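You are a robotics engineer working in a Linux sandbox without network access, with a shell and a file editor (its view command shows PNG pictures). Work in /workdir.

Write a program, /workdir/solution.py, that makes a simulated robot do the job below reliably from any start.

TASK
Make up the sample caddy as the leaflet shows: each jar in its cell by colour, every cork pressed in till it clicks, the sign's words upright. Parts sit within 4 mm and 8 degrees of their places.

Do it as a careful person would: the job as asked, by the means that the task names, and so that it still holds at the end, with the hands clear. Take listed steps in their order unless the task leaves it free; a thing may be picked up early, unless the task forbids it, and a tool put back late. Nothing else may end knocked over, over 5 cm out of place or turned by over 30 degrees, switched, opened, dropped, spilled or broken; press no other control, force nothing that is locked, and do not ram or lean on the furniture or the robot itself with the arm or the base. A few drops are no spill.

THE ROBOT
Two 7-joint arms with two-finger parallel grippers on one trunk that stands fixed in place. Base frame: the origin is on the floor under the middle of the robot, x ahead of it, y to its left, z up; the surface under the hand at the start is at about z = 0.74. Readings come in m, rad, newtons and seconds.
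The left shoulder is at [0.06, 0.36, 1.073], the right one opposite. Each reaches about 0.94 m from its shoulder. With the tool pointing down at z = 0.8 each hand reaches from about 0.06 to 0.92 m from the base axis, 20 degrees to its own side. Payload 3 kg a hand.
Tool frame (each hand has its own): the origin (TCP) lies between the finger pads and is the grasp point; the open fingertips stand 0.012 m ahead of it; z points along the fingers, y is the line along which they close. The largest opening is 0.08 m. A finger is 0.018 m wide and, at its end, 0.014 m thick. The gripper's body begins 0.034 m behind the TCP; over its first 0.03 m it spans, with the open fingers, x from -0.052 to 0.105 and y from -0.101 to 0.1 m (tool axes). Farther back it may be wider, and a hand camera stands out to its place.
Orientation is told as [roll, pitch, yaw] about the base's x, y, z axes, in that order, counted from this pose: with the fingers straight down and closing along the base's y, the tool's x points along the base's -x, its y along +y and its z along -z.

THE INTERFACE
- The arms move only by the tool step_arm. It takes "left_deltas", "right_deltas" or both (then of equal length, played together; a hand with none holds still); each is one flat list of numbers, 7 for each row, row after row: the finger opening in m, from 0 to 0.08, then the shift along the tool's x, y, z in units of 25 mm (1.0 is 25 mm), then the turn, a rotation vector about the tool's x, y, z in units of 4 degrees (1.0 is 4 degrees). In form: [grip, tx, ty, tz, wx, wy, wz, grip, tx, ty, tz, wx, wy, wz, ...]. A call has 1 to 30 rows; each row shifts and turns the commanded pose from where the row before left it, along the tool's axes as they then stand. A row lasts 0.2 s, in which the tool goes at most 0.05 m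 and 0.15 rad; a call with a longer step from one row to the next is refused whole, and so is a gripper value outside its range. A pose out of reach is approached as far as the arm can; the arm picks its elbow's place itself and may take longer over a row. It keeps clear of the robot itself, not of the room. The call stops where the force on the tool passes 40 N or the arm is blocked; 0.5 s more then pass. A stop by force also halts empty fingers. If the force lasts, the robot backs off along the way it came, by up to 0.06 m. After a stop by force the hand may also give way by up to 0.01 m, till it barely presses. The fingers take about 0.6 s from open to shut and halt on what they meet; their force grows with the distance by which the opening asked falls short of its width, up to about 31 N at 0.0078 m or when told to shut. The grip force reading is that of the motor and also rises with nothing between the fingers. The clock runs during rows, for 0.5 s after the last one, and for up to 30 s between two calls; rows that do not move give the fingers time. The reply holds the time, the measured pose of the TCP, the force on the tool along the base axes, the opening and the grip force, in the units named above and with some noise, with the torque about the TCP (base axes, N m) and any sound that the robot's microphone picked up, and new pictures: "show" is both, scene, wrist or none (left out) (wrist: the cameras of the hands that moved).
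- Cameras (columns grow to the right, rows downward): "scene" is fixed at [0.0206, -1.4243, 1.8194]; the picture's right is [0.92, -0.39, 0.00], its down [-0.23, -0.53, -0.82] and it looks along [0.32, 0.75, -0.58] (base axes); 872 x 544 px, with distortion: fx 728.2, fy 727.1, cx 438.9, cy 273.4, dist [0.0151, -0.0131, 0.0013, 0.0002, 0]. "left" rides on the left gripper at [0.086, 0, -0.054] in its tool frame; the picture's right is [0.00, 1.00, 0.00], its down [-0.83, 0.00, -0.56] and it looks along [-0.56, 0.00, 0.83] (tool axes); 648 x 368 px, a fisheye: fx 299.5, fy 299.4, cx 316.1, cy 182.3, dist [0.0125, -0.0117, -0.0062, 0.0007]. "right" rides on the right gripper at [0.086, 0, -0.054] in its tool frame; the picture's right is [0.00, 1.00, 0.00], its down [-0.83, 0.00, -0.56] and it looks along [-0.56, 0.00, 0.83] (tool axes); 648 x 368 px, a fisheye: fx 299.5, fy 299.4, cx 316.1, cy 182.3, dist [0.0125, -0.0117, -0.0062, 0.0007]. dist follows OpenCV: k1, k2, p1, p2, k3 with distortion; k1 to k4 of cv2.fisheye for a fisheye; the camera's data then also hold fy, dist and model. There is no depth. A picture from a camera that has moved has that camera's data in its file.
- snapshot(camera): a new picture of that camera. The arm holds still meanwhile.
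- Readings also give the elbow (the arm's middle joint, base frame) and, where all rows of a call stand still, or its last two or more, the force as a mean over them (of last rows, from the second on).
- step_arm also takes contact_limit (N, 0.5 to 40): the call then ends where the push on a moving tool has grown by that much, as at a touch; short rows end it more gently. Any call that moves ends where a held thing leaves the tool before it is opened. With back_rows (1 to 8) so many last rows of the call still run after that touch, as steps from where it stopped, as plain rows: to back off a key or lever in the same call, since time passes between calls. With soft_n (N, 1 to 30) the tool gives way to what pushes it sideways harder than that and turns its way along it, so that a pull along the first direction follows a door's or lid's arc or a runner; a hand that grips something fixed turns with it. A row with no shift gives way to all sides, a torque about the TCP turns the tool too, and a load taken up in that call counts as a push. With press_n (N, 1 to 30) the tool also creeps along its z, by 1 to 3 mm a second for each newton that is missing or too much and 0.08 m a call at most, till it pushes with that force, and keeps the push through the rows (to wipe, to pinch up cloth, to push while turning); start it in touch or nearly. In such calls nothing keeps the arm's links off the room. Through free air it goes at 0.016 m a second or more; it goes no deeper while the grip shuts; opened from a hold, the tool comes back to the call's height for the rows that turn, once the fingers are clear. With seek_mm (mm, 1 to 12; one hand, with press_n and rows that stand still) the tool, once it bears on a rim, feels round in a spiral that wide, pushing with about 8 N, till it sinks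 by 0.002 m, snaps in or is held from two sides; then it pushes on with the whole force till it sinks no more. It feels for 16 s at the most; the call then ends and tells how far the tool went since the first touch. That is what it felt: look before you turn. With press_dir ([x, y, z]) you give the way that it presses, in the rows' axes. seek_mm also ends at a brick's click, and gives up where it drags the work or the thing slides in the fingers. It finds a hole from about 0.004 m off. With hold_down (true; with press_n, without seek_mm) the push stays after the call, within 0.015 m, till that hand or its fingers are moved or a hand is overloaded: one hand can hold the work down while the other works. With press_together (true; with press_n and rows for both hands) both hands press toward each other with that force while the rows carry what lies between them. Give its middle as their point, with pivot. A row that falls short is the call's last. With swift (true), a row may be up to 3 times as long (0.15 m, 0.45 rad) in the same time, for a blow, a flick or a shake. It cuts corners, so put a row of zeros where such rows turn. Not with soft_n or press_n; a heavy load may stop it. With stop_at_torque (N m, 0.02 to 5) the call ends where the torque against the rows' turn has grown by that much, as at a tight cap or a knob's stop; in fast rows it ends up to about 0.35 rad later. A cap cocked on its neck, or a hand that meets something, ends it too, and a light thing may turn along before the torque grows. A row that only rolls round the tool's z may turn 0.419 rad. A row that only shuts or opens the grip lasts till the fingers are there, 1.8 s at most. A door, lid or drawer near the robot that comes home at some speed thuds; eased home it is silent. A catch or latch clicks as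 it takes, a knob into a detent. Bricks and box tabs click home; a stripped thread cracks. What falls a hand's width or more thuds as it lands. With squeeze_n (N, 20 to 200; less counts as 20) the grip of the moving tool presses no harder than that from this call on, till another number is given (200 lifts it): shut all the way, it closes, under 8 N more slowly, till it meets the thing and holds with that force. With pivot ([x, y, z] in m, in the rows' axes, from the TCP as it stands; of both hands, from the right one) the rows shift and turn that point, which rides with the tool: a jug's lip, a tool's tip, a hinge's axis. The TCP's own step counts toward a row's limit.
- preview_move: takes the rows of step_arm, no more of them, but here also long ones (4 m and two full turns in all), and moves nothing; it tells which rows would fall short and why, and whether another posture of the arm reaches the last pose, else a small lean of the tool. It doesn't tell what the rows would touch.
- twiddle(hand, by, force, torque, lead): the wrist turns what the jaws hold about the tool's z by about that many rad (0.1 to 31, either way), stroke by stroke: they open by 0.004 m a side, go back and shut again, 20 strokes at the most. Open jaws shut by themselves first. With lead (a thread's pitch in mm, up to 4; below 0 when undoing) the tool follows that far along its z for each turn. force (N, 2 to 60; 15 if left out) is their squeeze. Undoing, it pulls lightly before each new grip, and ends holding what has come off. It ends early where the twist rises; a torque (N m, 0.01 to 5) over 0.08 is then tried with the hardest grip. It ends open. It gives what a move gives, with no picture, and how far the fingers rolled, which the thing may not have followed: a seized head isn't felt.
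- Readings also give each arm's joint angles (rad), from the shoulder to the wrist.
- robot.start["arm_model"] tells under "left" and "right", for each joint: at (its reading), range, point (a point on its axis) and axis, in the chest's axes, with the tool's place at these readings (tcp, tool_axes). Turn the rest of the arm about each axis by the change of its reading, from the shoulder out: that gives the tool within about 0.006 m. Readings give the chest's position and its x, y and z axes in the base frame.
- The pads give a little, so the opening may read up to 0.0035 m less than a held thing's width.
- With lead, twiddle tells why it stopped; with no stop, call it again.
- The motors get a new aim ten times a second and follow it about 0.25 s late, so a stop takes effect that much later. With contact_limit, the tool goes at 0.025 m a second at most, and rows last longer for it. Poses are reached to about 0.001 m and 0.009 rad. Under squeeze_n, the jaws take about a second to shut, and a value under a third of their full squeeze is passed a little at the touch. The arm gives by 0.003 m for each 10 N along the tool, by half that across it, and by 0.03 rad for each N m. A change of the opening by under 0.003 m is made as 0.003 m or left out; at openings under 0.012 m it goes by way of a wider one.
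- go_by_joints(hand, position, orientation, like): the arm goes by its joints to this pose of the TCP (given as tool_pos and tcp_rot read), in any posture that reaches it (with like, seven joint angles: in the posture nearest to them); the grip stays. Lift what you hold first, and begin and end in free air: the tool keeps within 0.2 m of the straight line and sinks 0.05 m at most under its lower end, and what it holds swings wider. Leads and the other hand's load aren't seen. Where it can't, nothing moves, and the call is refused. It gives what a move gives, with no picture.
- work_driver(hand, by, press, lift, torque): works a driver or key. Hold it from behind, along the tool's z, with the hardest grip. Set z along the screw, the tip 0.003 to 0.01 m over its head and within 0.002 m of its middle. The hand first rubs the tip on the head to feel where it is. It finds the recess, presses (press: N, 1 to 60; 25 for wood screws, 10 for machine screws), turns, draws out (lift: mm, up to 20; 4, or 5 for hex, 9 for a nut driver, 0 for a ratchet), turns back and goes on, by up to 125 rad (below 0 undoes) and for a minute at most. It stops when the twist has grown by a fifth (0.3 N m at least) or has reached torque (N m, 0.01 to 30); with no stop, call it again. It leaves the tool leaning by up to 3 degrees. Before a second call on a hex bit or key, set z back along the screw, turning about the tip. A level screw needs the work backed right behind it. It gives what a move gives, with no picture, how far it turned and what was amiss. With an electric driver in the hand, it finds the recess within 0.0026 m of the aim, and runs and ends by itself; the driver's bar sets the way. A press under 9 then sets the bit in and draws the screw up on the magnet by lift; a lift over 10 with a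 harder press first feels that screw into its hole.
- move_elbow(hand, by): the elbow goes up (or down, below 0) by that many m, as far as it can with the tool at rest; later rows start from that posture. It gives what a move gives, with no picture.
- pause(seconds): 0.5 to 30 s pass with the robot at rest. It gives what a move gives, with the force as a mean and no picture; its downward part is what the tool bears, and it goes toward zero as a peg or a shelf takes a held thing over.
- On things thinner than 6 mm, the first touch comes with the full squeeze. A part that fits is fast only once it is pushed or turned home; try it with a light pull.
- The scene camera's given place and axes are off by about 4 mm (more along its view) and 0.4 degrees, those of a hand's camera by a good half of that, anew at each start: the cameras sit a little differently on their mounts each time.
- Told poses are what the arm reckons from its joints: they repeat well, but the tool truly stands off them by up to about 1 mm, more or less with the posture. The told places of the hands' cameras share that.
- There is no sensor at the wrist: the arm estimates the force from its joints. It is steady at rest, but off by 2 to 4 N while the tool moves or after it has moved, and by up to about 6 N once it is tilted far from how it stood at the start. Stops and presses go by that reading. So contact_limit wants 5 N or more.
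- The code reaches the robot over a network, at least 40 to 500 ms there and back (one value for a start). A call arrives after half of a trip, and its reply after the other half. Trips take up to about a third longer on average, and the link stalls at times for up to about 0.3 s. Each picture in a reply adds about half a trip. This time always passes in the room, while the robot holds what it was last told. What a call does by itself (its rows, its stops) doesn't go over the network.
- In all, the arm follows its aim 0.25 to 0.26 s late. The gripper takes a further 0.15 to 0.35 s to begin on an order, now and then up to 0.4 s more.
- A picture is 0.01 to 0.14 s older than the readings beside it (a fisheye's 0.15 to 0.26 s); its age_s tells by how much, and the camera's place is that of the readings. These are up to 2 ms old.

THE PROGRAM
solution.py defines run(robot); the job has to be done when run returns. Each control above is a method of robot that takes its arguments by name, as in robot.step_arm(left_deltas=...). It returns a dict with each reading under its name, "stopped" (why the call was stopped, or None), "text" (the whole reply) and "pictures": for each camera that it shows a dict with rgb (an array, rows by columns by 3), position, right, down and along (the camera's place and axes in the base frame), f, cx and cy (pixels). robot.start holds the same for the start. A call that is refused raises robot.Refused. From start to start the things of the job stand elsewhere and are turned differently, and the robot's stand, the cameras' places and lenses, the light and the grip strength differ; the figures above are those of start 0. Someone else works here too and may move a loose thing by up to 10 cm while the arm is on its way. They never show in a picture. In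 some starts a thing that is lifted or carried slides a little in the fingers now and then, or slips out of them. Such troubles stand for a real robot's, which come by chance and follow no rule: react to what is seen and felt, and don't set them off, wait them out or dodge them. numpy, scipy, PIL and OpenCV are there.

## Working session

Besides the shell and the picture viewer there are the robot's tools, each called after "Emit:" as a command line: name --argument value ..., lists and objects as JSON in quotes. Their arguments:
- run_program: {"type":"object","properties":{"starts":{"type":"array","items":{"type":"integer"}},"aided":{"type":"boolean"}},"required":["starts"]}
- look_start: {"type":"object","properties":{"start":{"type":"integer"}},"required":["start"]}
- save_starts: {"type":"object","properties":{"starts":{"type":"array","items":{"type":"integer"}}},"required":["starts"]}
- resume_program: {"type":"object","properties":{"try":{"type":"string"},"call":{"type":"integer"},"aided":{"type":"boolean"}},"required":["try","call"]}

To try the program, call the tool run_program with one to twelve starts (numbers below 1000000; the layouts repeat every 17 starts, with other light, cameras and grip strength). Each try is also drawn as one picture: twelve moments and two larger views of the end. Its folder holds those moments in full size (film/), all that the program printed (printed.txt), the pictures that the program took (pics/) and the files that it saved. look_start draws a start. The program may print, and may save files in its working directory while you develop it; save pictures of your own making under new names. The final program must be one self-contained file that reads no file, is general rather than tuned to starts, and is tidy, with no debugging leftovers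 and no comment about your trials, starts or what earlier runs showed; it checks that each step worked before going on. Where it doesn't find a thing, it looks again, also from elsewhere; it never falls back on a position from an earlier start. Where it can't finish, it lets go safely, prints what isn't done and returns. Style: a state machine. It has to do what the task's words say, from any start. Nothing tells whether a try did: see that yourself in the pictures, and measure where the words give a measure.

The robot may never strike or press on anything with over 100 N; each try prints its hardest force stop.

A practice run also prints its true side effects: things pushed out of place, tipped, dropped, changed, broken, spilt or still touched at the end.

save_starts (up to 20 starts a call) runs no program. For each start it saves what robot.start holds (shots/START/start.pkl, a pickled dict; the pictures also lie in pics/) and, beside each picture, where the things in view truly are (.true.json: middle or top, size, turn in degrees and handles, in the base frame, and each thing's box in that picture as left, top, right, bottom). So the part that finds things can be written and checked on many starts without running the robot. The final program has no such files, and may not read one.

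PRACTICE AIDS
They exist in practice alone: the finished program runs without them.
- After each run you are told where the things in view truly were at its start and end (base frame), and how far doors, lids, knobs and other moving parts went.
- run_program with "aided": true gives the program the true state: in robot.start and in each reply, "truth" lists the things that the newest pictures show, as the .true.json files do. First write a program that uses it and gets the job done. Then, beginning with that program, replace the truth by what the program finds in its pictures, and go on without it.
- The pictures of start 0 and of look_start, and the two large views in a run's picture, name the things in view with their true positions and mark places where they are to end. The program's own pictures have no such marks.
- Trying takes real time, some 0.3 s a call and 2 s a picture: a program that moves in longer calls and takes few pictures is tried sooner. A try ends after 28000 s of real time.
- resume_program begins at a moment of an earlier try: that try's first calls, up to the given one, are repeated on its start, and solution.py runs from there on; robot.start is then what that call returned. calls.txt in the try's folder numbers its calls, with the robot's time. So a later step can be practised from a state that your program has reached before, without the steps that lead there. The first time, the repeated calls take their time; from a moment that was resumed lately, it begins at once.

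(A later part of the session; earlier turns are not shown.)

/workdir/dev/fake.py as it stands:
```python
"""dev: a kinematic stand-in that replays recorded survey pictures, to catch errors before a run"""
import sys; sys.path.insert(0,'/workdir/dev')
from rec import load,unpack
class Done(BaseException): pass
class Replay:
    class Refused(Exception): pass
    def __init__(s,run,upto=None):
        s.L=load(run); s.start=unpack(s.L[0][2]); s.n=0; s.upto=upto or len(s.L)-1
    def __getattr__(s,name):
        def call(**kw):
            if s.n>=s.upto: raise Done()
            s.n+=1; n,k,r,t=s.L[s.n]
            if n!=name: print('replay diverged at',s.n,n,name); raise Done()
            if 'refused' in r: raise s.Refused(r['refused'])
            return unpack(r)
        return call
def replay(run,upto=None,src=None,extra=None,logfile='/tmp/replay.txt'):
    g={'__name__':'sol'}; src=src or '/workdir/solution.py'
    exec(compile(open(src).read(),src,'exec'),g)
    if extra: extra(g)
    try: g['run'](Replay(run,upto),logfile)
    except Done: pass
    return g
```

View /workdir/runs/028_start120/film.png

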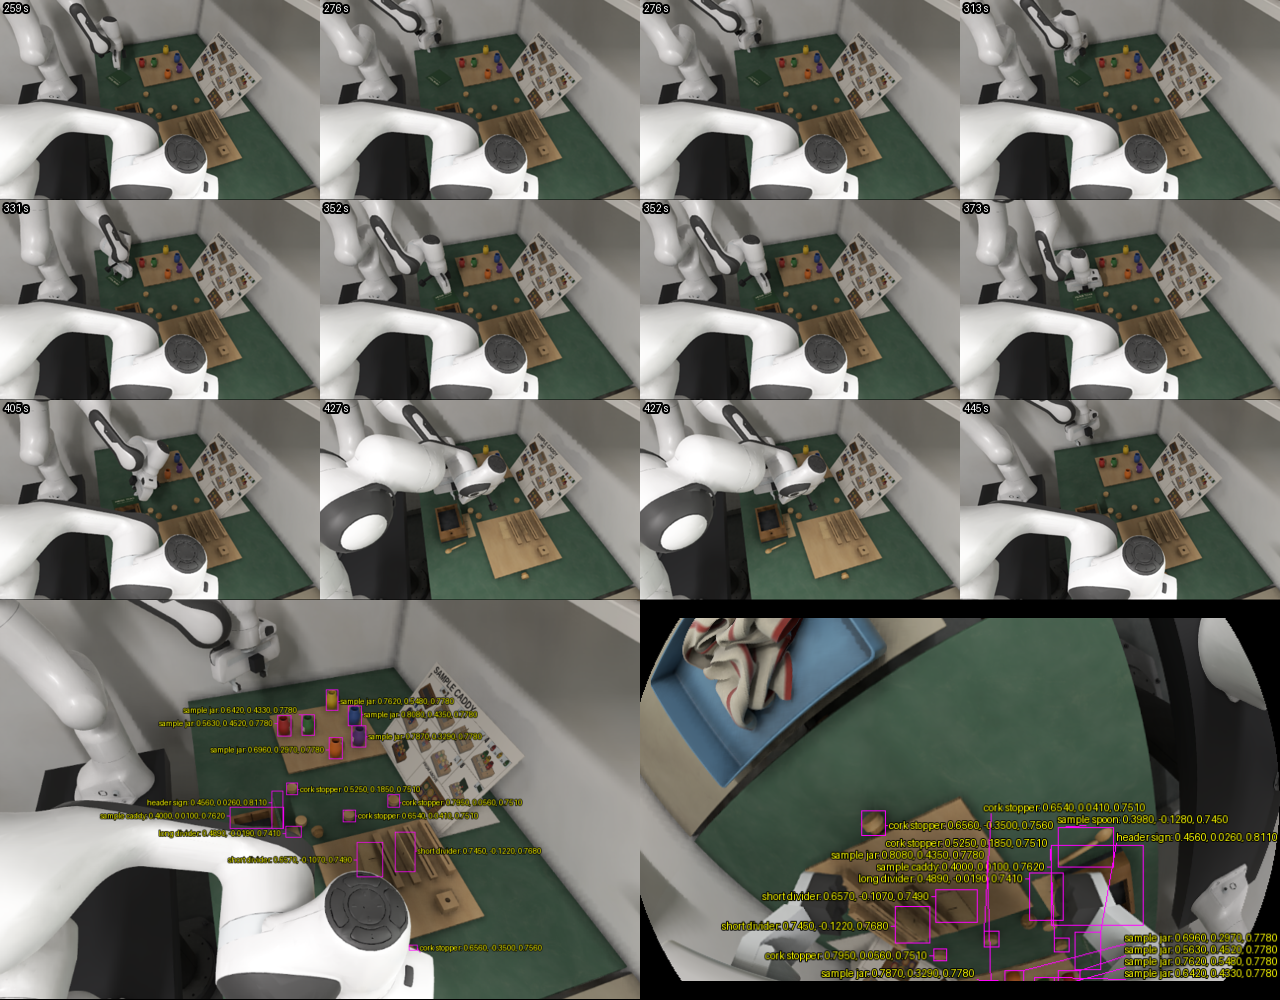

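```bash
cd /workdir; cat dev/drop.py; cat src/c_parts.py
```

```text
# ---- dev: forced drops.  _DROPS: {part name: rows of free flight after the grip at which it falls}
_DROPS={}; _flown=collections.Counter()
_play0=Rig.play
def _let_fall(rig,arm,way):
    log('  FORCED DROP',arm.load.name,len(way))
    rows=arm.rows(way)
    for k in range(max(0,len(way)-2),len(way)): rows[7*k]=0.012
    thing=arm.load; del _DROPS[thing.name]
    rig.call(rig.robot.step_arm,{arm:way},**{arm.side+'_deltas':rows})
    _play0(rig,{arm:[arm.aim]})
def _play_drop(rig,ways,look=False,**o):
    for arm,way in ways.items():
        if arm.load and arm.load.name in _DROPS and not o and len(way)>3:
            left=_DROPS[arm.load.name]-_flown[arm.load.name]; _flown[arm.load.name]+=len(way)
            if left<=len(way): _let_fall(rig,arm,way[:min(30,max(1,left))])
    return _play0(rig,ways,look,**o)
Rig.play=_play_drop
def _rng(robot): return np.random.default_rng(int(abs(robot.start['left_tool_pos'][0]*1e4+robot.start['pictures']['left']['f']*1e3)))
# ------------------------------------------------------------------ the things of the job

TABLE = 0.740
BOARD = 0.748

# The caddy's frame lies on the table under its middle: x toward the spoon, y toward the sign.
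CADDY_FLOOR, CADDY_TOP = 0.014, 0.044
CAVITY_X, CAVITY_Y = (-0.088, 0.056), (-0.055, 0.040)
CAVITY_MIDDLE = (-0.016, -0.0075)
CELL_PITCH = 0.049
SLOT_MIDDLE = (-0.016, 0.056)
SPOON_HOLE = (0.080, -0.0075)

# The leaflet's view from above: (column from the spoon's end, row from the sign's side).
CELLS = {"red": (0, 0), "yellow": (1, 0), "green": (2, 0),
         "blue": (0, 1), "orange": (1, 1), "purple": (2, 1)}

LEAFLET_LEAN = 28
TABLE_COLOUR = (60, 81, 66)

# Middle and half width of the hue in degrees, then the ranges of saturation and value.
COLOURS = {
    "red": (1, 12, (0.50, 1), (0.12, 1)),
    "orange": (23, 8, (0.68, 1), (0.25, 1)),
    "yellow": (49, 10, (0.62, 1), (0.20, 1)),
    "green": (118, 22, (0.39, 1), (0.10, 1)),
    "blue": (222, 18, (0.35, 1), (0.12, 1)),
    "purple": (277, 28, (0.22, 1), (0.10, 1)),
    "tan": (34, 12, (0.20, 0.66), (0.25, 1)),
    "wood": (29, 14, (0.28, 0.8), (0.10, 1)),
    "table": (137, 40, (0.13, 0.45), (0.08, 1)),
    "white": (0, 180, (0, 0.2), (0.3, 1)),
    "dark": (0, 180, (0, 0.35), (0, 0.22)),
}


def caddy_shape():
    xs, ys, up = (-0.098, 0.098), (-0.065, 0.065), (0, CADDY_TOP)
    walls = [box(xs, ys, (0, CADDY_FLOOR))]
    walls += [box(xs, pair, up) for pair in zip(ys, CAVITY_Y)]
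    walls += [box(pair, ys, up) for pair in zip(xs, CAVITY_X)]
    (x, y), half = SLOT_MIDDLE, np.array([-1, 1])
    lines = rectangle(xs, ys, CADDY_TOP) + rectangle(CAVITY_X, CAVITY_Y, CADDY_TOP)
    lines += rectangle(x + 0.0655 * half, y + 0.0019 * half, CADDY_TOP)
    lines += rectangle(CAVITY_X, CAVITY_Y, CADDY_FLOOR) + circle(*SPOON_HOLE, CADDY_TOP, 0.0055)
    return Blocks(walls, lines)


def rack_shape():
    """The rack's frame lies on its board under the sign, with the axes of the plates."""
    rails = [box((-0.083, 0.083), (y - 0.009, y + 0.009), (0, height))
             for y, height in ((0, 0.025), (-0.045, 0.012), (-0.09, 0.012), (-0.135, 0.012))]
    solids = rails + [box((0.133, 0.167), (-0.067, -0.033), (0, 0.025))]
    board = box((-0.10, 0.20), (-0.305, 0.025), (TABLE - BOARD, 0))
    return Blocks(solids + [board], sum(map(box_edges, solids + [board]), []), 0.008)


def leaflet_shape():
    """The sheet's rim, its printed border and the easel's foot; the frame leans with it, at its lower left corner."""
    lines = [((0, y, 0), apply(turn(Y, -LEAFLET_LEAN), (0.12, y, 0))) for y in (0, -0.42)]
    for inset in (0, 0.01):
        lines += path((0, -inset, 0.3), (0, -inset, inset), (0, inset - 0.42, inset), (0, inset - 0.42, 0.3))
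    return Blocks([box((0, 0.25), (-0.42, 0), (0, 0.42))], lines, 0.008)


def plate_figure(plate, marked, plain):
    xs, zs = (-plate.length / 2, plate.length / 2), (0, plate.height)
    return Figure(0.003, [[[(x, z) for x in xs] for z in zs], [[(x, z) for z in zs] for x in xs]], marked, plain)


def divider_figure(plate, notches, low, high):
    """A divider is plain but for its notches."""
    ends = (-plate.length / 2, *notches, plate.length / 2)
    return plate_figure(plate, [[(x, low), (x, high)] for x in notches],
                        [[(a + 0.008, z), (b - 0.008, z)] for a, b in zip(ends, ends[1:]) for z in (0.01, 0.02, 0.03)])


def spoon_figure():
    handle = [(-0.005, 0.077), (-0.005, 0.002), (0, -0.001), (0.005, 0.002), (0.005, 0.077)]
    bowl = [(0.0125 * math.sin(a), 0.0945 - 0.016 * math.cos(a)) for a in np.linspace(0, 2 * math.pi, 25)]
    return Figure(0.010, [[handle], [bowl]], [bowl], [[(x, 0.01), (x, 0.07)] for x in (-0.017, 0.017)])


@functools.lru_cache(maxsize=None)
def hand_shape(opening_mm):
    """The fingers, the gripper's body, its camera and the wrist, in the tool frame."""
    solids = [box((-0.034, 0.034), (-0.103, 0.103), (-0.11, -0.034)),
              box((0.034, 0.105), (-0.02, 0.02), (-0.08, -0.036)),
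              box((-0.052, 0.052), (-0.052, 0.052), (-0.26, -0.055))]
    for side in (-1, 1):
        for across, zs in (((0, 0.0145), (-0.007, 0.012)), ((0.004, 0.023), (-0.014, -0.003)),
                           ((0.010, 0.036), (-0.034, -0.011))):
            solids.append(box((-0.009, 0.009), side * (np.add(across, opening_mm / 2000)), zs))
    return Blocks(solids)


CADDY = caddy_shape()
RACK = rack_shape()
JAR_BOARD = Blocks([RACK.boxes[-1]], box_edges(RACK.boxes[-1]), 0.008)
LEAFLET = leaflet_shape()
LONG_DIVIDER = Plate(0.151, 0.040, 0.002)
SHORT_DIVIDER = Plate(0.102, 0.040, 0.002)
DIVIDERS = (LONG_DIVIDER, SHORT_DIVIDER)
SIGN = Plate(0.130, 0.115)
JAR = Lathe([(0.0198, 0), (0.0213, 0.002), (0.0213, 0.0405), (0.0155, 0.0465), (0.0155, 0.060)],
            [(0.0208, 0.0005), (0.0155, 0.060), (0.0123, 0.060)])
CORK = Lathe([(0.0112, 0), (0.012, 0.009), (0.016, 0.0091), (0.016, 0.0215), (0.0147, 0.023)],
             [(0.0112, 0), (0.0158, 0.0091), (0.0155, 0.0225)], 0.0025)
SPOON = Lathe([(0.002, 0), (0.005, 0.004), (0.005, 0.075), (0.012, 0.085), (0.012, 0.099), (0.003, 0.109)],
              [(0.003, 0.001)])
ON_JAR = shift(0, 0, 0.051)
FINGERTIPS = 0.012
PLATE_WIDTHS = (0.001, 0.005)

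# The leans from upright at which round things come to rest.
TILTS = {JAR: (0, 20, 90), CORK: (0, 20, 62, 92, 180)}

FIGURES = {
    LONG_DIVIDER: divider_figure(LONG_DIVIDER, (-CELL_PITCH / 2, CELL_PITCH / 2), 0.019, 0.038),
    SHORT_DIVIDER: divider_figure(SHORT_DIVIDER, (0,), 0.002, 0.021),
    SIGN: plate_figure(SIGN, *([[(-0.048, z), (0.048, z)] for z in zs] for zs in ((0.093, 0.101), (0.014, 0.035, 0.055)))),
    SPOON: spoon_figure(),
}

# What colour a figure shows at which of its points, and on what share of them at least.
TINTS = {FIGURES[plate]: [(FIGURES[plate].plain, "tan", 0.6)] for plate in DIVIDERS}
TINTS[FIGURES[SIGN]] = [(FIGURES[SIGN].marked, "white", 0.15), (FIGURES[SIGN].plain, "table", 0.6)]
TINTS[FIGURES[SPOON]] = [(np.outer(np.linspace(0.005, 0.1, 20), Z), "tan", 0.6)]

# The heights at which a fallen plate may lie: the table, a board, the rails, the caddy, dividers, corks.
LEVELS = (TABLE, BOARD, BOARD + 0.012, BOARD + 0.025, TABLE + CADDY_TOP, BOARD + 0.040, TABLE + 0.088)

# How near to its seat the hand takes a part at most, and how near shows that the part has gone in.
DEPTHS = {LONG_DIVIDER: (0.0, 0.010), SHORT_DIVIDER: (0.016, 0.019), JAR: (-0.001, 0.012),
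          CORK: (0.0, 0.0055), SPOON: (-0.002, 0.005), SIGN: (-0.002, 0.005)}
```

```bash
cd /workdir; cat src/h_scene.py; cat src/e_find.py
```

```text
# ------------------------------------------------------------------ what stands where

class Stage(enum.Enum):
    LOOSE = enum.auto()
    PUT_IN = enum.auto()
    PRESSED = enum.auto()
    DONE = enum.auto()


class Part(Thing):
    """A thing that goes into the caddy: its seat there, and how far above it it first meets a rim."""

    def __init__(self, name, shape, seat, entry, colour=None, in_rack=None):
        super().__init__(name, shape)
        self.seat, self.entry, self.colour = seat, entry, colour
        self.rack_seat = self.in_rack = in_rack
        self.stage = Stage.LOOSE
        self.searches = self.hard_grips = self.set_downs = self.shifts = self.insertions = self.presses = 0


def cell(colour):
    column, row = CELLS[colour]
    x, y = CAVITY_MIDDLE
    return shift(x + (1 - column) * CELL_PITCH, y + (0.5 - row) * CELL_PITCH, CADDY_FLOOR)


class Scene:
    """What is known of the table, and the looks that keep it true."""

    def __init__(self):
        self.caddy, self.rack, self.leaflet = Thing("caddy", CADDY), Thing("rack", RACK), Thing("leaflet", LEAFLET)
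        middle = shift(*CAVITY_MIDDLE, CADDY_FLOOR)
        self.dividers = [Part("long divider", LONG_DIVIDER, middle, 0.030, in_rack=shift(0, -0.045, 0))]
        for name, side, y in (("first", -1, -0.135), ("second", 1, -0.09)):
            seat = middle @ shift(side * CELL_PITCH / 2, 0, 0) @ turn(Z, -90)
            self.dividers.append(Part(f"{name} short divider", SHORT_DIVIDER, seat, 0.030, in_rack=shift(0, y, 0)))
        self.jars = {colour: Part(f"{colour} jar", JAR, cell(colour), 0.040, colour) for colour in CELLS}
        self.corks = [Part(f"cork of the {colour} jar", CORK, cell(colour) @ ON_JAR, 0.009, colour) for colour in CELLS]
        self.spoon = Part("spoon", SPOON, shift(*SPOON_HOLE, CADDY_FLOOR), 0.030, in_rack=shift(0.15, -0.05, 0))
        self.sign = Part("sign", SIGN, shift(*SLOT_MIDDLE, CADDY_FLOOR), 0.030, in_rack=np.eye(4))
        self.parts = [*self.dividers, *self.jars.values(), *self.corks, self.spoon, self.sign]
        self.loose_corks, self.room, self.boards = [], [], []
        self.area, self.overview = None, []
        self.empty_spots = []

    def bodies(self, *leaving_out):
        """All things of known place, as (shape, pose) pairs."""
        things = [self.caddy, self.rack, self.leaflet, *self.parts, *self.loose_corks]
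        return [thing.body for thing in things if thing.sure and thing not in leaving_out]

    def near(self, thing):
        """The bodies that could hide a thing."""
        return [(shape, pose) for shape, pose in self.bodies(thing)
                if shape.distance(apply(inverse(pose), thing.centre[None]))[0] < thing.shape.radius + 0.06]

    def ground_under(self, spot, margin):
        """The heights at which something may stand at a spot."""
        inside = -min(JAR_BOARD.distance(apply(inverse(pose), [(*spot[:2], TABLE + 0.004)]))[0]
                      for pose in self.boards + [self.rack.pose])
        return [BOARD] if inside > 0.0039 else [TABLE, BOARD] if inside > -margin else [TABLE]

    def on_rack(self, thing):
        return JAR_BOARD.distance(apply(inverse(self.rack.pose), [(*thing.centre[:2], TABLE + 0.004)]))[0] < 0

    def set_caddy(self, pose):
        for part in self.parts:
            if part.stage is not Stage.LOOSE:
                part.pose = pose @ inverse(self.caddy.pose) @ part.pose
        self.caddy.seen_at(pose)

    def set_rack(self, pose):
        self.rack.seen_at(pose)
        for part in self.parts:
            if part.in_rack is not None:
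                part.seen_at(pose @ part.in_rack)

    def see_caddy(self, views):
        score, pose = settle(CADDY, self.caddy.pose, views, 0.008, (-2, 0, 2), self.near(self.caddy))
        if score < 0.45:
            raise self.caddy.missed("is not where it was")
        self.set_caddy(pose)

    def see_rack(self, views):
        score, pose = settle(RACK, self.rack.pose, views, 0.012, (-3, 0, 3), self.near(self.rack))
        if score < 0.4:
            raise self.rack.missed("is not where it was")
        self.set_rack(pose)

    def see_leaflet(self, views):
        others = self.bodies(self.leaflet)
        if self.leaflet.sure:
            score, pose = settle(LEAFLET, self.leaflet.pose, views, 0.012, others=others)
        else:
            score, pose = find_leaflet(views, self.area, origin(self.rack.pose)[0] + 0.015, others)
        if score > 0.5:
            self.leaflet.seen_at(pose)

    def see_jar(self, jar, views):
        score, pose = find_jar(jar.colour, views, self.area)
        if score > ROUND_MATCH:
            jar.seen_at(pose)

    def doubt(self, shape, pose):
        """A finding counts for less where a hand has already found nothing."""
        return 0.08 * sum(np.linalg.norm(apply(pose, shape.centre) - spot) < 0.02 for spot in self.empty_spots)

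    def see_corks(self, views):
        """Adds the corks that the pictures show to the loose ones."""
        found = distinct((score - self.doubt(CORK, pose), pose) for score, pose in find_corks(views, self.area, self.bodies()))
        self.loose_corks += [Thing("cork", CORK, pose) for score, pose in found if score > ROUND_MATCH]

    def see_fallen(self, part, views, spot, reach):
        """Finds a plate or the spoon about a spot, and turns its frame so that its y points upward."""
        shape, others = part.shape, self.bodies(part) + [(JAR_BOARD, pose) for pose in self.boards]
        twins = [apply(pose, shape.centre) for other, pose in others if other is shape]
        likely = [part.pose] if part.sure else [self.rack.pose @ part.rack_seat, self.caddy.pose @ part.seat]
        score, pose = best((score - self.doubt(shape, pose), pose)
                           for score, pose in find_fallen(shape, likely, spot, reach, views, others)
                           if all(np.linalg.norm(apply(pose, shape.centre) - twin) > 0.01 for twin in twins))
        if score < 0.55:
            raise part.missed("is not found")
        part.seen_at(pose @ turn(Z, 180 * (pose[2, 1] < 0)))

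    def see_round(self, thing, views):
        """Measures a loose jar or cork; tells whether it stands plainly upright."""
        shape, others, foot = thing.shape, self.near(thing), lowest([thing.body])
        grounds = self.ground_under(thing.centre, 0.03) + [foot] * bool(foot > BOARD + 0.004)
        score, pose = find_round(shape, thing.centre, views, 0.016, others, grounds)
        if (score < ROUND_MATCH or gap((shape, pose), others) < -0.006
                or colour_share(shape, pose, views, thing.colour if shape is JAR else "tan") < 0.2):
            self.empty_spots.append(thing.centre)
            raise thing.missed("is not where it was")
        centre = apply(pose, shape.centre)
        standing = best(settle(shape, shift(*centre[:2], height), views, 0.006, others=others)
                        for height in self.ground_under(centre, 0.008))
        upright = angle(pose[:3, 2], Z) < 12 and standing[0] > score - 0.06
        thing.seen_at(standing[1] if upright else pose)
        return upright

    def see_load(self, arm, views):
        """The load's pose as the pictures show it.

        It can slide and swing in the fingers. From one side that is hard to tell, so it is
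        believed only on strong evidence, or once the part has failed to go in.
        """
        part, tool, others = arm.load, arm.pose, self.near(arm.load)
        shape, axes = part.shape, tool[:3, :3]

        def refined(poses, offsets, freedom):
            pose = fit(shape, search(shape, poses, views, offsets, others)[1], views, np.array(freedom), axes, others)
            return match(shape, pose, views, others=others)[0], pose

        two_sides = len(views) > 1
        along = 0.003 if shape in DIVIDERS else 0.0002 if shape in (CORK, SPOON) else 0.002
        score, pose = refined([tool @ arm.hold], grid((1.5 * along, 0.002, 0), 0.001) @ axes.T,
                              (along, 0.001, 0.0006, 0.3, 0.3, 0.3))
        if shape not in DIVIDERS and (part.insertions or shape is not SPOON):
            middle = tool @ shift(0, (inverse(tool) @ pose - arm.hold)[1, 3], 0)
            slides = (grid((0.010, 0, 0.012), 0.001) @ axes.T if two_sides else
                      np.outer(np.arange(-8 if part.insertions else 0, 14), -0.001 * Z))
            slid = refined([middle @ turn(Y, swing) @ arm.hold for swing in sorted(range(-24, 25, 2), key=abs)],
                           slides, (along, 0.001, 0.001, 0.3, 1, 0.3))
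            if slid[0] > score + (0.06 if two_sides or part.insertions else 0.22):
                return slid[1]
        return pose


# ------------------------------------------------------------------ finding things

FLAT = np.array([0.004, 0.004, 0, 0, 0, 3])
LOOSE = np.array([0.003, 0.003, 0.003, 5, 5, 3])
ROUND_MATCH = 0.48


def best(findings):
    """The best of some (match, pose) pairs."""
    return max(findings, key=lambda each: each[0], default=(0.0, None))


def centred(shape, pose, spot):
    """The pose, shifted level so that the shape's middle comes over the spot."""
    return moved(pose, (spot - apply(pose, shape.centre)) * (1, 1, 0))


def settle(shape, pose, views, reach, turns=(0,), others=(), freedom=FLAT):
    """Looks for a shape that rests near a pose; gives (match, pose)."""
    poses = [turned(shape, pose, Z, degrees) for degrees in turns]
    offsets = grid((reach, reach, 0), np.clip(reach / 8, 0.001, 0.003))
    pose = fit(shape, search(shape, poses, views, offsets, others)[1], views, freedom, others=others)
    return match(shape, pose, views, others=others)[0], pose


def scan(shape, pose, views):
    """Looks for a flat-lying shape that has been pushed away from a pose."""
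    offsets = grid((0.03, 0.03, 0), 0.003)
    rough = best(search(shape, [moved(turned(shape, pose, Z, degrees), tile) for degrees in range(-30, 31, 5)],
                        views, offsets) for tile in grid((0.12, 0.12, 0), 0.06) if np.linalg.norm(tile) < 0.15)
    return settle(shape, rough[1], views, 0.004, (-2, 0, 2))


def find_caddy(views, area):
    """The caddy is looked for about dark patches amid wood, which could be its floor."""
    spots, dark = colour_map(views, "dark", TABLE + CADDY_FLOOR, area)
    wood = cv2.GaussianBlur(colour_map(views, "wood", TABLE + CADDY_TOP, area)[1], (0, 0), 8)
    bare = colour_map(views, "table", TABLE + CADDY_FLOOR, area)[1]
    found = (0.0, None)
    for spot in peaks(spots, dark * wood * (1 - 0.7 * bare), 0.06, 6, 0.005):
        near = best_views(views, spot)
        poses = [shift(*spot[:2], TABLE) @ turn(Z, yaw) @ shift(*np.negative(CAVITY_MIDDLE), 0)
                 for yaw in range(0, 360, 5)]
        rough = search(CADDY, poses, near, grid((0.036, 0.036, 0), 0.003))[1]
        found = best([found, settle(CADDY, rough, near, 0.004, (-2, 0, 2))])
        if found[0] > 0.6:
            break
    return found


def find_boards(views, area):
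    """The rack and the jars' board, each as (match, pose), from the large tan patches."""
    boards = []
    for spot in peaks(*colour_map(views, "tan", BOARD, area), 0.25, 2, 0.3):
        near = best_views(views, spot)
        facing = centred(JAR_BOARD, shift(*spot) @ turn(Z, -90), spot)
        score, pose = settle(JAR_BOARD, facing, near, 0.054, range(-30, 31, 3))
        boards.append((settle(RACK, pose, near, 0.006, (-1, 0, 1)), (score, pose)))
    boards.sort(key=lambda each: each[1][0] - each[0][0])
    return best(rack for rack, _ in boards[:1]), best(board for _, board in boards[1:])


def find_table(views):
    """The part of the table that the job is on, as (x0, x1, y0, y1)."""
    spots, bare = colour_map(views, "table", TABLE, (0.30, 0.80, -0.75, 0.85))
    ys = spots[0, bare.mean(0) > 0.3, 1]
    return (0.24, 1.0, ys[0], ys[-1]) if len(ys) > 100 else None


def room_shape(area):
    """What the hands must keep off: the table and what stands at its ends."""
    right, left = area[2:]
    return Blocks([box((0.2, 1.3), (right, left), (0.6, TABLE)),
                   box((-0.6, 1.3), (left, left + 0.3), (0, 1.8)),
                   box((0.2, 1.3), (right - 0.5, right), (0.6, 0.86))])


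def find_leaflet(views, area, behind, others):
    """The leaflet leans back on its easel; its foot is the white band beyond x = behind."""
    spots, white = colour_map(views, "white", TABLE + 0.004, (behind, behind + 0.06, area[2] + 0.1, area[3] - 0.1))
    band = (white > 0.5).sum(0) >= 2
    band &= np.convolve(band, np.ones(16))[:len(band)] > 10
    if band.sum() < 12:
        return 0.0, None
    foot = np.median(spots[(white > 0.5).argmax(0)[band], 0, 0])
    corner = shift(foot, spots[0, band, 1].max(), TABLE)
    return settle(LEAFLET, corner @ turn(Y, LEAFLET_LEAN), views, 0.024, others=others)


def resting_poses(shape, tilt, ground=TABLE):
    """The ways in which a round thing may rest at a tilt."""
    poses = [turn(Z, yaw) @ turn(Y, tilt) for yaw in range(0, 360, 360 if tilt % 180 == 0 else 45 if tilt < 45 else 20)]
    return [moved(pose, Z * (ground - lowest([(shape, pose)]))) for pose in poses]


def find_round(shape, spot, views, reach, others=(), grounds=(TABLE, BOARD)):
    """Looks for a jar or a cork about a spot, however it rests; leaning is taken as less likely."""
    small, offsets = [view.shrunk(spot) for view in views], grid((reach, reach, 0), 0.002)
    found = []
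    for tilt, ground in itertools.product(TILTS[shape], grounds):
        rough = [search(shape, [centred(shape, pose, spot)], small, offsets, others)
                 for pose in resting_poses(shape, tilt, ground)]
        freedom = np.array([0.003, 0.003, 0.001] + [3 if tilt % 180 else 0.3] * 2 + [8])
        for _, pose in sorted(rough, key=lambda each: -each[0])[:2]:
            pose = fit(shape, pose, small, freedom, others=others, reaches=(3, 2, 1.5))
            pose = search(shape, [pose], views, grid([0.001] * 3, 0.0005), others)[1]
            pose = fit(shape, pose, views, freedom, others=others, reaches=(3, 2, 1.5))
            found.append((match(shape, pose, views, others=others)[0] - 0.08 * (tilt == 20), pose))
    return best(found)


def find_jar(colour, views, area, others=()):
    """A jar is looked for about the patches of its colour."""
    found = (0.0, None)
    for spot in peaks(*colour_map(views, colour, TABLE + 0.035, area), 0.05, 6, 0.12):
        near = best_views(views, spot)
        score, pose = find_round(JAR, spot, near, 0.016, others)
        if colour_share(JAR, pose, near, colour) > 0.3:
            found = best([found, (score, pose)])
        if found[0] > 0.55:
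            break
    return found


def colour_share(shape, pose, views, colour):
    """How much of a round thing's core has the colour in the pictures."""
    core = apply(pose, shape.centre + grid((shape.width / 3, shape.width / 3, shape.height / 2.5), 0.005))
    seen = np.concatenate([view.has_colour(core[None], colour)[0, view.shows(core)] for view in views])
    return seen.sum() / (len(seen) + 1)


def find_corks(views, area, others=()):
    """Corks are looked for wherever the pictures are tan and not plain; the best come first."""
    height = TABLE + 0.017
    spots, tan = colour_map(views, "tan", height, area)
    busy = ground_map(views, View.edge_strength, height, area)[1]
    likely = (cv2.blur(tan, (3, 3)) > 0.5) & (cv2.blur(busy, (7, 7)) > 0.12)
    for shape, pose in others:
        likely[likely] = shape.distance(apply(inverse(pose), spots[likely] + 0.002 * Z)) > 0.008
    offsets = np.vstack([grid((0.02, 0.02, 0), 0.0025) + Z * lift for lift in (0, 0.008)])
    poses = resting_poses(CORK, 0) + resting_poses(CORK, 90)[::2]
    rough = []
    for row, column in np.unique(np.argwhere(likely) // 8, axis=0):
        spot = spots[0, 0] + np.array([8 * row + 3.5, 8 * column + 3.5, 0]) * 0.005
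        rough.append(search(CORK, [centred(CORK, pose, spot) for pose in poses], best_views(views, spot), offsets, others))
    corks = []
    for score, pose in distinct(rough)[:12]:
        spot = apply(pose, CORK.centre)
        near = best_views(views, spot)
        score, pose = find_round(CORK, spot, near, 0.008, others)
        if colour_share(CORK, pose, near, "tan") > 0.5 and gap((CORK, pose), others) > -0.005:
            corks.append((score, pose))
    return distinct(corks)


def distinct(corks):
    """Of (match, pose) pairs that overlap only the best is kept."""
    kept = []
    for score, pose in sorted(corks, key=lambda each: -each[0]):
        if all(np.linalg.norm(apply(pose, CORK.centre) - apply(other, CORK.centre)) > 0.028 for _, other in kept):
            kept.append((score, pose))
    return kept


def fallen_poses(figure):
    """The ways in which a plate or the spoon may lie: first those that are level on something, then those that lean."""
    for kinds in ([(90, ground) for ground in LEVELS], [(lean, TABLE + 0.006) for lean in range(0, 121, 10)]):
        poses = [moved(turn(X, lean), Z * (ground - lowest([(figure, turn(X, lean))]))) for lean, ground in kinds]
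        yield [turn(Z, yaw) @ pose for pose in poses for yaw in range(0, 360, 6)]


def unrest(figure, pose, others):
    """How far a thing floats above all others or lies inside one; upright, it may stand in a slot."""
    foot = lowest([(figure, pose)]) - TABLE
    rim = np.maximum(apply(pose, figure.points), (-np.inf, -np.inf, TABLE + 0.004))
    sunk = -min(shape.distance(apply(inverse(place), rim)).min() for shape, place in others)
    return max(min(foot, gap((figure, pose), others)), -foot, 2 * sunk * (angle(pose[:3, 2], Z) > 8))


def has_tints(figure, pose, views, others):
    """Whether each of a figure's colours shows in one of the pictures."""
    def share(view, points, colour):
        seen = view.has_colour(points[None], colour)[0, view.shows(points, others)]
        return seen.sum() / (len(seen) + 1)

    return all(any(share(view, apply(pose, points), colour) > least for view in views)
               for points, colour, least in TINTS[figure])


def likeness(figure, pose, views, others=()):
    """How much the pictures look like a figure at a pose: all pieces of its rim, its marks and its plain parts."""
    def busy(points):
        seen = [view.edge_strength(points[None])[0, view.shows(points, others)] for view in views]
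        return np.concatenate(seen + [[0.3]]).mean()

    rim = [match(piece, pose, views, others=others)[0] for piece in figure.pieces]
    return (min(rim) + np.mean(rim)) / 2 + 0.5 * (busy(apply(pose, figure.marked)) - busy(apply(pose, figure.plain)))


def find_fallen(shape, likely, spot, reach, views, others):
    """Looks for a plate or the spoon at some likely poses and within reach of a spot; gives (likeness, pose) pairs."""
    def alike(pose, other):
        return np.linalg.norm(apply(pose, figure.skin) - apply(other, figure.skin), axis=1).max() < 0.008

    figure, found = FIGURES[shape], []
    small, offsets = [view.shrunk(spot, 0.002) for view in views], grid((0.033, 0.033, 0), 0.003)
    for poses, doubt in zip(fallen_poses(figure), (0.0, 0.1)):
        rough = [search(figure, [centred(figure, pose, spot + tile)], small, offsets)
                 for tile in grid((reach - 0.033, reach - 0.033, 0), 0.066) for pose in poses]
        rough = [pose for score, pose in rough
                 if score > 0.25 and has_tints(figure, pose, views, ()) and unrest(figure, pose, others) < 0.009]
        kept = [(pose, -0.1) for pose in likely]
        for pose in sorted(rough, key=lambda pose: -likeness(figure, pose, small)):
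            if len(kept) < 20 and not any(alike(pose, other) for other, _ in kept):
                kept.append((pose, doubt))
        for pose, against in kept:
            pose = settle(figure, pose, small, 0.012, (-4, -2, 0, 2, 4), others)[1]
            loose = fit(figure, fit(figure, pose, small, LOOSE, others=others), views, LOOSE / 2, others=others)
            for pose, extra in ((fit(figure, pose, views, FLAT / 2, others=others), 0.0), (loose, 0.05)):
                extra += 40 * max(0, unrest(figure, pose, others) - 0.003)
                if has_tints(figure, pose, views, others):
                    found.append((likeness(figure, pose, views + small, others) - against - extra, pose))
        if best(found)[0] > 0.6:
            break
    return found
```

```bash
cd /workdir; ls runs/028_start120/pics | tail -20; cat dev/pics.py; python3 dev/pics.py 028_start120 104 105 112 124
```

```text
116_left.json
116_left.png
117_left.json
117_left.png
119_left.json
119_left.png
127_left.json
127_left.png
128_left.json
128_left.png
139_left.json
139_left.png
140_left.json
140_left.png
147_left.json
147_left.png
148_right.json
148_right.png
161_left.json
161_left.png
import sys; sys.path.insert(0,'/workdir/dev')
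from rec import *
run=sys.argv[1]; L=load('/workdir/runs/'+run); txt=open('/workdir/runs/'+run+'/log.txt').read()
import re
m=re.search(r'\[ *(\d+) .*---- resumed',txt); first=int(m.group(1)) if m else 0
off=0
if m:
    pre=[int(x) for x in re.findall(r'^\[ *(\d+) ',txt[:m.start()],re.M)]; off=first-max(pre)
ims=[]
for n in map(int,sys.argv[2:]):
    r=unpack(L[n-off][2])
    for k,v in (r.get('pictures') or {}).items():
        im=np.ascontiguousarray(v['rgb'][...,::-1]); im=(255*(im/255)**.7).astype(np.uint8); cv2.putText(im,'%d %s'%(n,k),(40,20),0,.6,(255,255,255),2); ims.append(im)
while len(ims)%2: ims.append(0*ims[0])
cv2.imwrite('/workdir/v/a.png',np.vstack([np.hstack(ims[i:i+2]) for i in range(0,len(ims),2)]))
```

View /workdir/v/a.png

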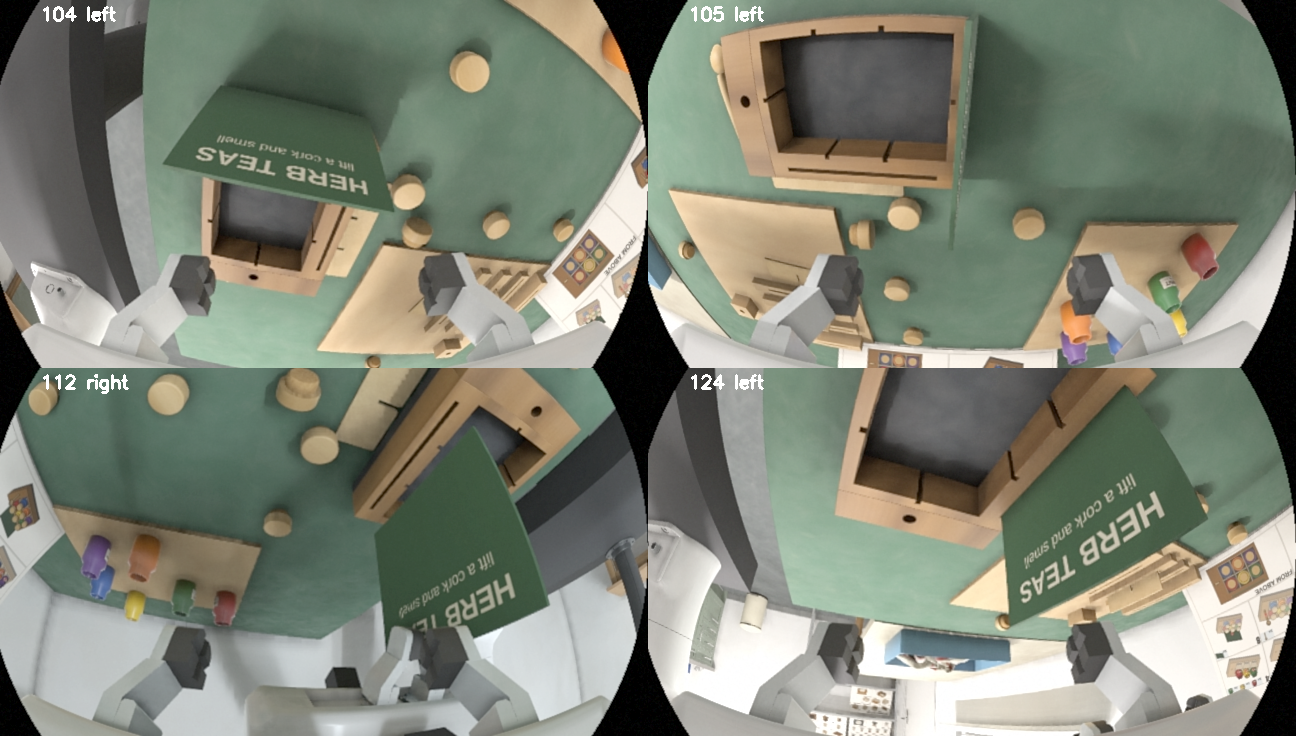

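```bash
cd /workdir; cat dev/toy.py; cat dev/t73.py
```

```text
"""dev: the planning alone, on a kinematic robot whose world does what the program expects"""
import sys, pickle, time, os; sys.path.insert(0,'/workdir/dev')
from fake import Replay
from rec import unpack
import glob
exec(compile(''.join(open(f).read() for f in sorted(glob.glob('/workdir/src/[a-z]_*.py'))),'src','exec'),globals())
class Toy:
    class Refused(Exception): pass
    def __init__(s,j):
        s.j=j; s.r=dict(j.rig.reply); s.r['pictures']=j.rig.robot.start['pictures']; s.pose={a.side:a.aim for a in j.rig.arms}; s.shut={'left':0,'right':0}; s.n=0; s.low=[]
    def out(s,**k):
        s.n+=1; s.r=dict(s.r,text='',stopped=None)
        for a in s.j.rig.arms:
            P=s.pose[a.side]; s.r[a.side+'_tool_pos']=origin(P).tolist(); s.r[a.side+'_tcp_rot']=Rotation.from_matrix((P@turn(Y,180))[:3,:3]).as_euler('xyz').tolist(); s.r[a.side+'_ft_force']=[0,0,0]
        return s.r
    def step_arm(s,**k):
        s.r=dict(s.r)
        for a in s.j.rig.arms:
            if (rows:=k.get(a.side+'_deltas')):
                q=np.array(s.r[a.side+'_joint angles'])
                for g,*v in np.reshape(rows,(-1,7)):
                    s.pose[a.side]=s.pose[a.side]@frame(np.array(v[:3])*.025,rotation(np.radians(np.array(v[3:])*4))); q=a.chain.solve(s.pose[a.side],q,None,3)
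                s.r[a.side+'_joint angles']=q.tolist(); s.r[a.side+'_gripper_width']=g if g>0 else s.shut[a.side]; s.r['time_s']+=len(rows)/7*.2+1
        return s.out()
    def go_by_joints(s,hand,like,**k): s.r=dict(s.r); s.r[hand+'_joint angles']=like; return s.out()
def scene_of(run): return pickle.load(open('/workdir/data/toy_%s.pkl'%run,'rb'))
LOG=[]
def wrap(owner,name,f):
    g=getattr(owner,name); setattr(owner,name,lambda *a,**k: f(g,*a,**k))
def job_of(run):
    d=scene_of(run)
    class R: start=unpack(d['start'])
    j=Job(R); s=j.scene; j.rig.reply=d['reply']
    for a,p in zip(j.rig.arms,d['aims']): a.aim=p
    s.area=d['area']; s.room=[(room_shape(s.area),np.eye(4))]; s.set_caddy(d['caddy']); s.set_rack(d['rack']); s.boards=d['boards']; j.rack_trail=[origin(d['rack'])]
    if d['leaflet'] is not None: s.leaflet.seen_at(d['leaflet'])
    for c,p in d['jars'].items():
        if p is not None: s.jars[c].seen_at(p)
    s.overview=d['spots']; j.unseen=[Thing('cork',CORK,p) for p in d['corks']]
    j.rig.robot=Toy(j); return j
colour_map=lambda views,*a: views
Rig.view=lambda rig,arm: arm.imagined_view(arm.pose,[])
for n in ('see_caddy','see_rack','see_leaflet'): setattr(Scene,n,lambda *a: None)
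Scene.see_load=lambda s,arm,v: arm.load.pose
Worker.watch=lambda *a: []
settle=lambda shape,pose,*a,**k:(1,pose)
search=lambda shape,poses,*a,**k:(1,poses[len(poses)//2])
fit=lambda shape,pose,*a,**k:pose
match=lambda *a,**k:[1]
def see_fallen(s,part,*a):
    P=part.pose
    if angle(P[:3,2],Z)>80:
        foot=lowest([(FIGURES[part.shape],P)]); P=moved(P,Z*(min(LEVELS,key=lambda l:abs(l-foot))-foot))
    part.seen_at(P@turn(Z,180*(P[2,1]<0)))
Scene.see_fallen=see_fallen
def _w(g,j,arm,thing,x,widths): j.rig.robot.shut[arm.side]=np.mean(widths); return g(j,arm,thing,x,widths)
wrap(Job,'close_on',_w); wrap(Job,'grip_fallen',_w)
def lying(shape,x,y,yaw,level,flip=0):
    P=turn(Z,yaw)@turn(X,90); F=FIGURES[shape]
    return centred(F,moved(P,Z*(level-lowest([(F,P)]))),np.array([x,y,0]))
def go(j,verbose=False,until=None):
    state=State.CHOOSE; trace=[]
    while state is not State.END and state is not State.RETURN_RACK and len(trace)<200:
        if state is not State.CHOOSE: trace.append(state.name.lower())
        if verbose: print(state.name,j.part and j.part.name,j.part and np.round(j.part.centre,3),j.part and round(heading(j.part.pose[:3,0])))
        try: state=getattr(j,state.name.lower())()
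        except Trouble as t:
            trace.append('!'+str(t)); 
            if verbose: print('TROUBLE',t)
            if sum(x[0]=='!' for x in trace)>2: break
            state=j.after(t,state)
    return trace

def see_corks(s,views):
    j=JOB[0]; s.loose_corks+=j.unseen; j.unseen=[]
Scene.see_corks=see_corks
JOB=[None]
_jo=job_of
def job_of(run): JOB[0]=_jo(run); return JOB[0]
from toy import *
import re,ast
def setup(run,name,pose):
    j=job_of(run); s=j.scene; part=next(p for p in s.parts if p.name==name)
    for p in s.parts[:s.parts.index(part)] if name!='sign' else []:
        p.in_rack=None; p.stage=Stage.DONE; p.seen_at(s.caddy.pose@p.seat)
    if name=='spoon': j.unseen=[]
    j.given_up|=set(s.parts)-{part}
    if name!='sign':
        s.sign.in_rack=None; j.park(j.left); j.rig.robot.shut['left']=.003; j.left.jaws(0); j.left.take(s.sign,inverse(usual_grip(SIGN,1)))
    else:
        for p in s.dividers+[s.spoon]: pass
    part.in_rack=None; part.pose=pose(part.shape,s); part.sure=False
    return j,part
def cases():
    for f in sorted(glob.glob('/workdir/data/toy_*.pkl')):
        run=f.split('toy_')[1][:-4]
        for l in open('/workdir/runs/%s/log.txt'%run):
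            m=re.search(r'DATA (.*) close \d+ (\{.*)',l)
            if m: yield run,m.group(1),ast.literal_eval(m.group(2))
if __name__=='__main__':
  for k,(run,name,t) in enumerate(cases()):
    if sys.argv[1:] and str(k) not in sys.argv[1:]: continue
    if abs(t['tilt']-90)>8: print(k,run,name,t['centre'],t['tilt'],'skipped'); continue
    for flip in (0,180):
        t0=time.process_time()
        j,part=setup(run,name,lambda sh,s: lying(sh,*t['centre'][:2],t['yaw']+flip,t['foot_top_z'][0]+.001*(name=='spoon')))
        tr=go(j,len(sys.argv)>1); print(k,run,name,t['centre'],t['yaw']+flip,'OK' if part.stage is Stage.DONE else 'FAIL','%.0fs'%(time.process_time()-t0),' '.join(x for x in tr if x not in ('retrieve','find_fallen','recover','press','check'))[:150],flush=True)
```

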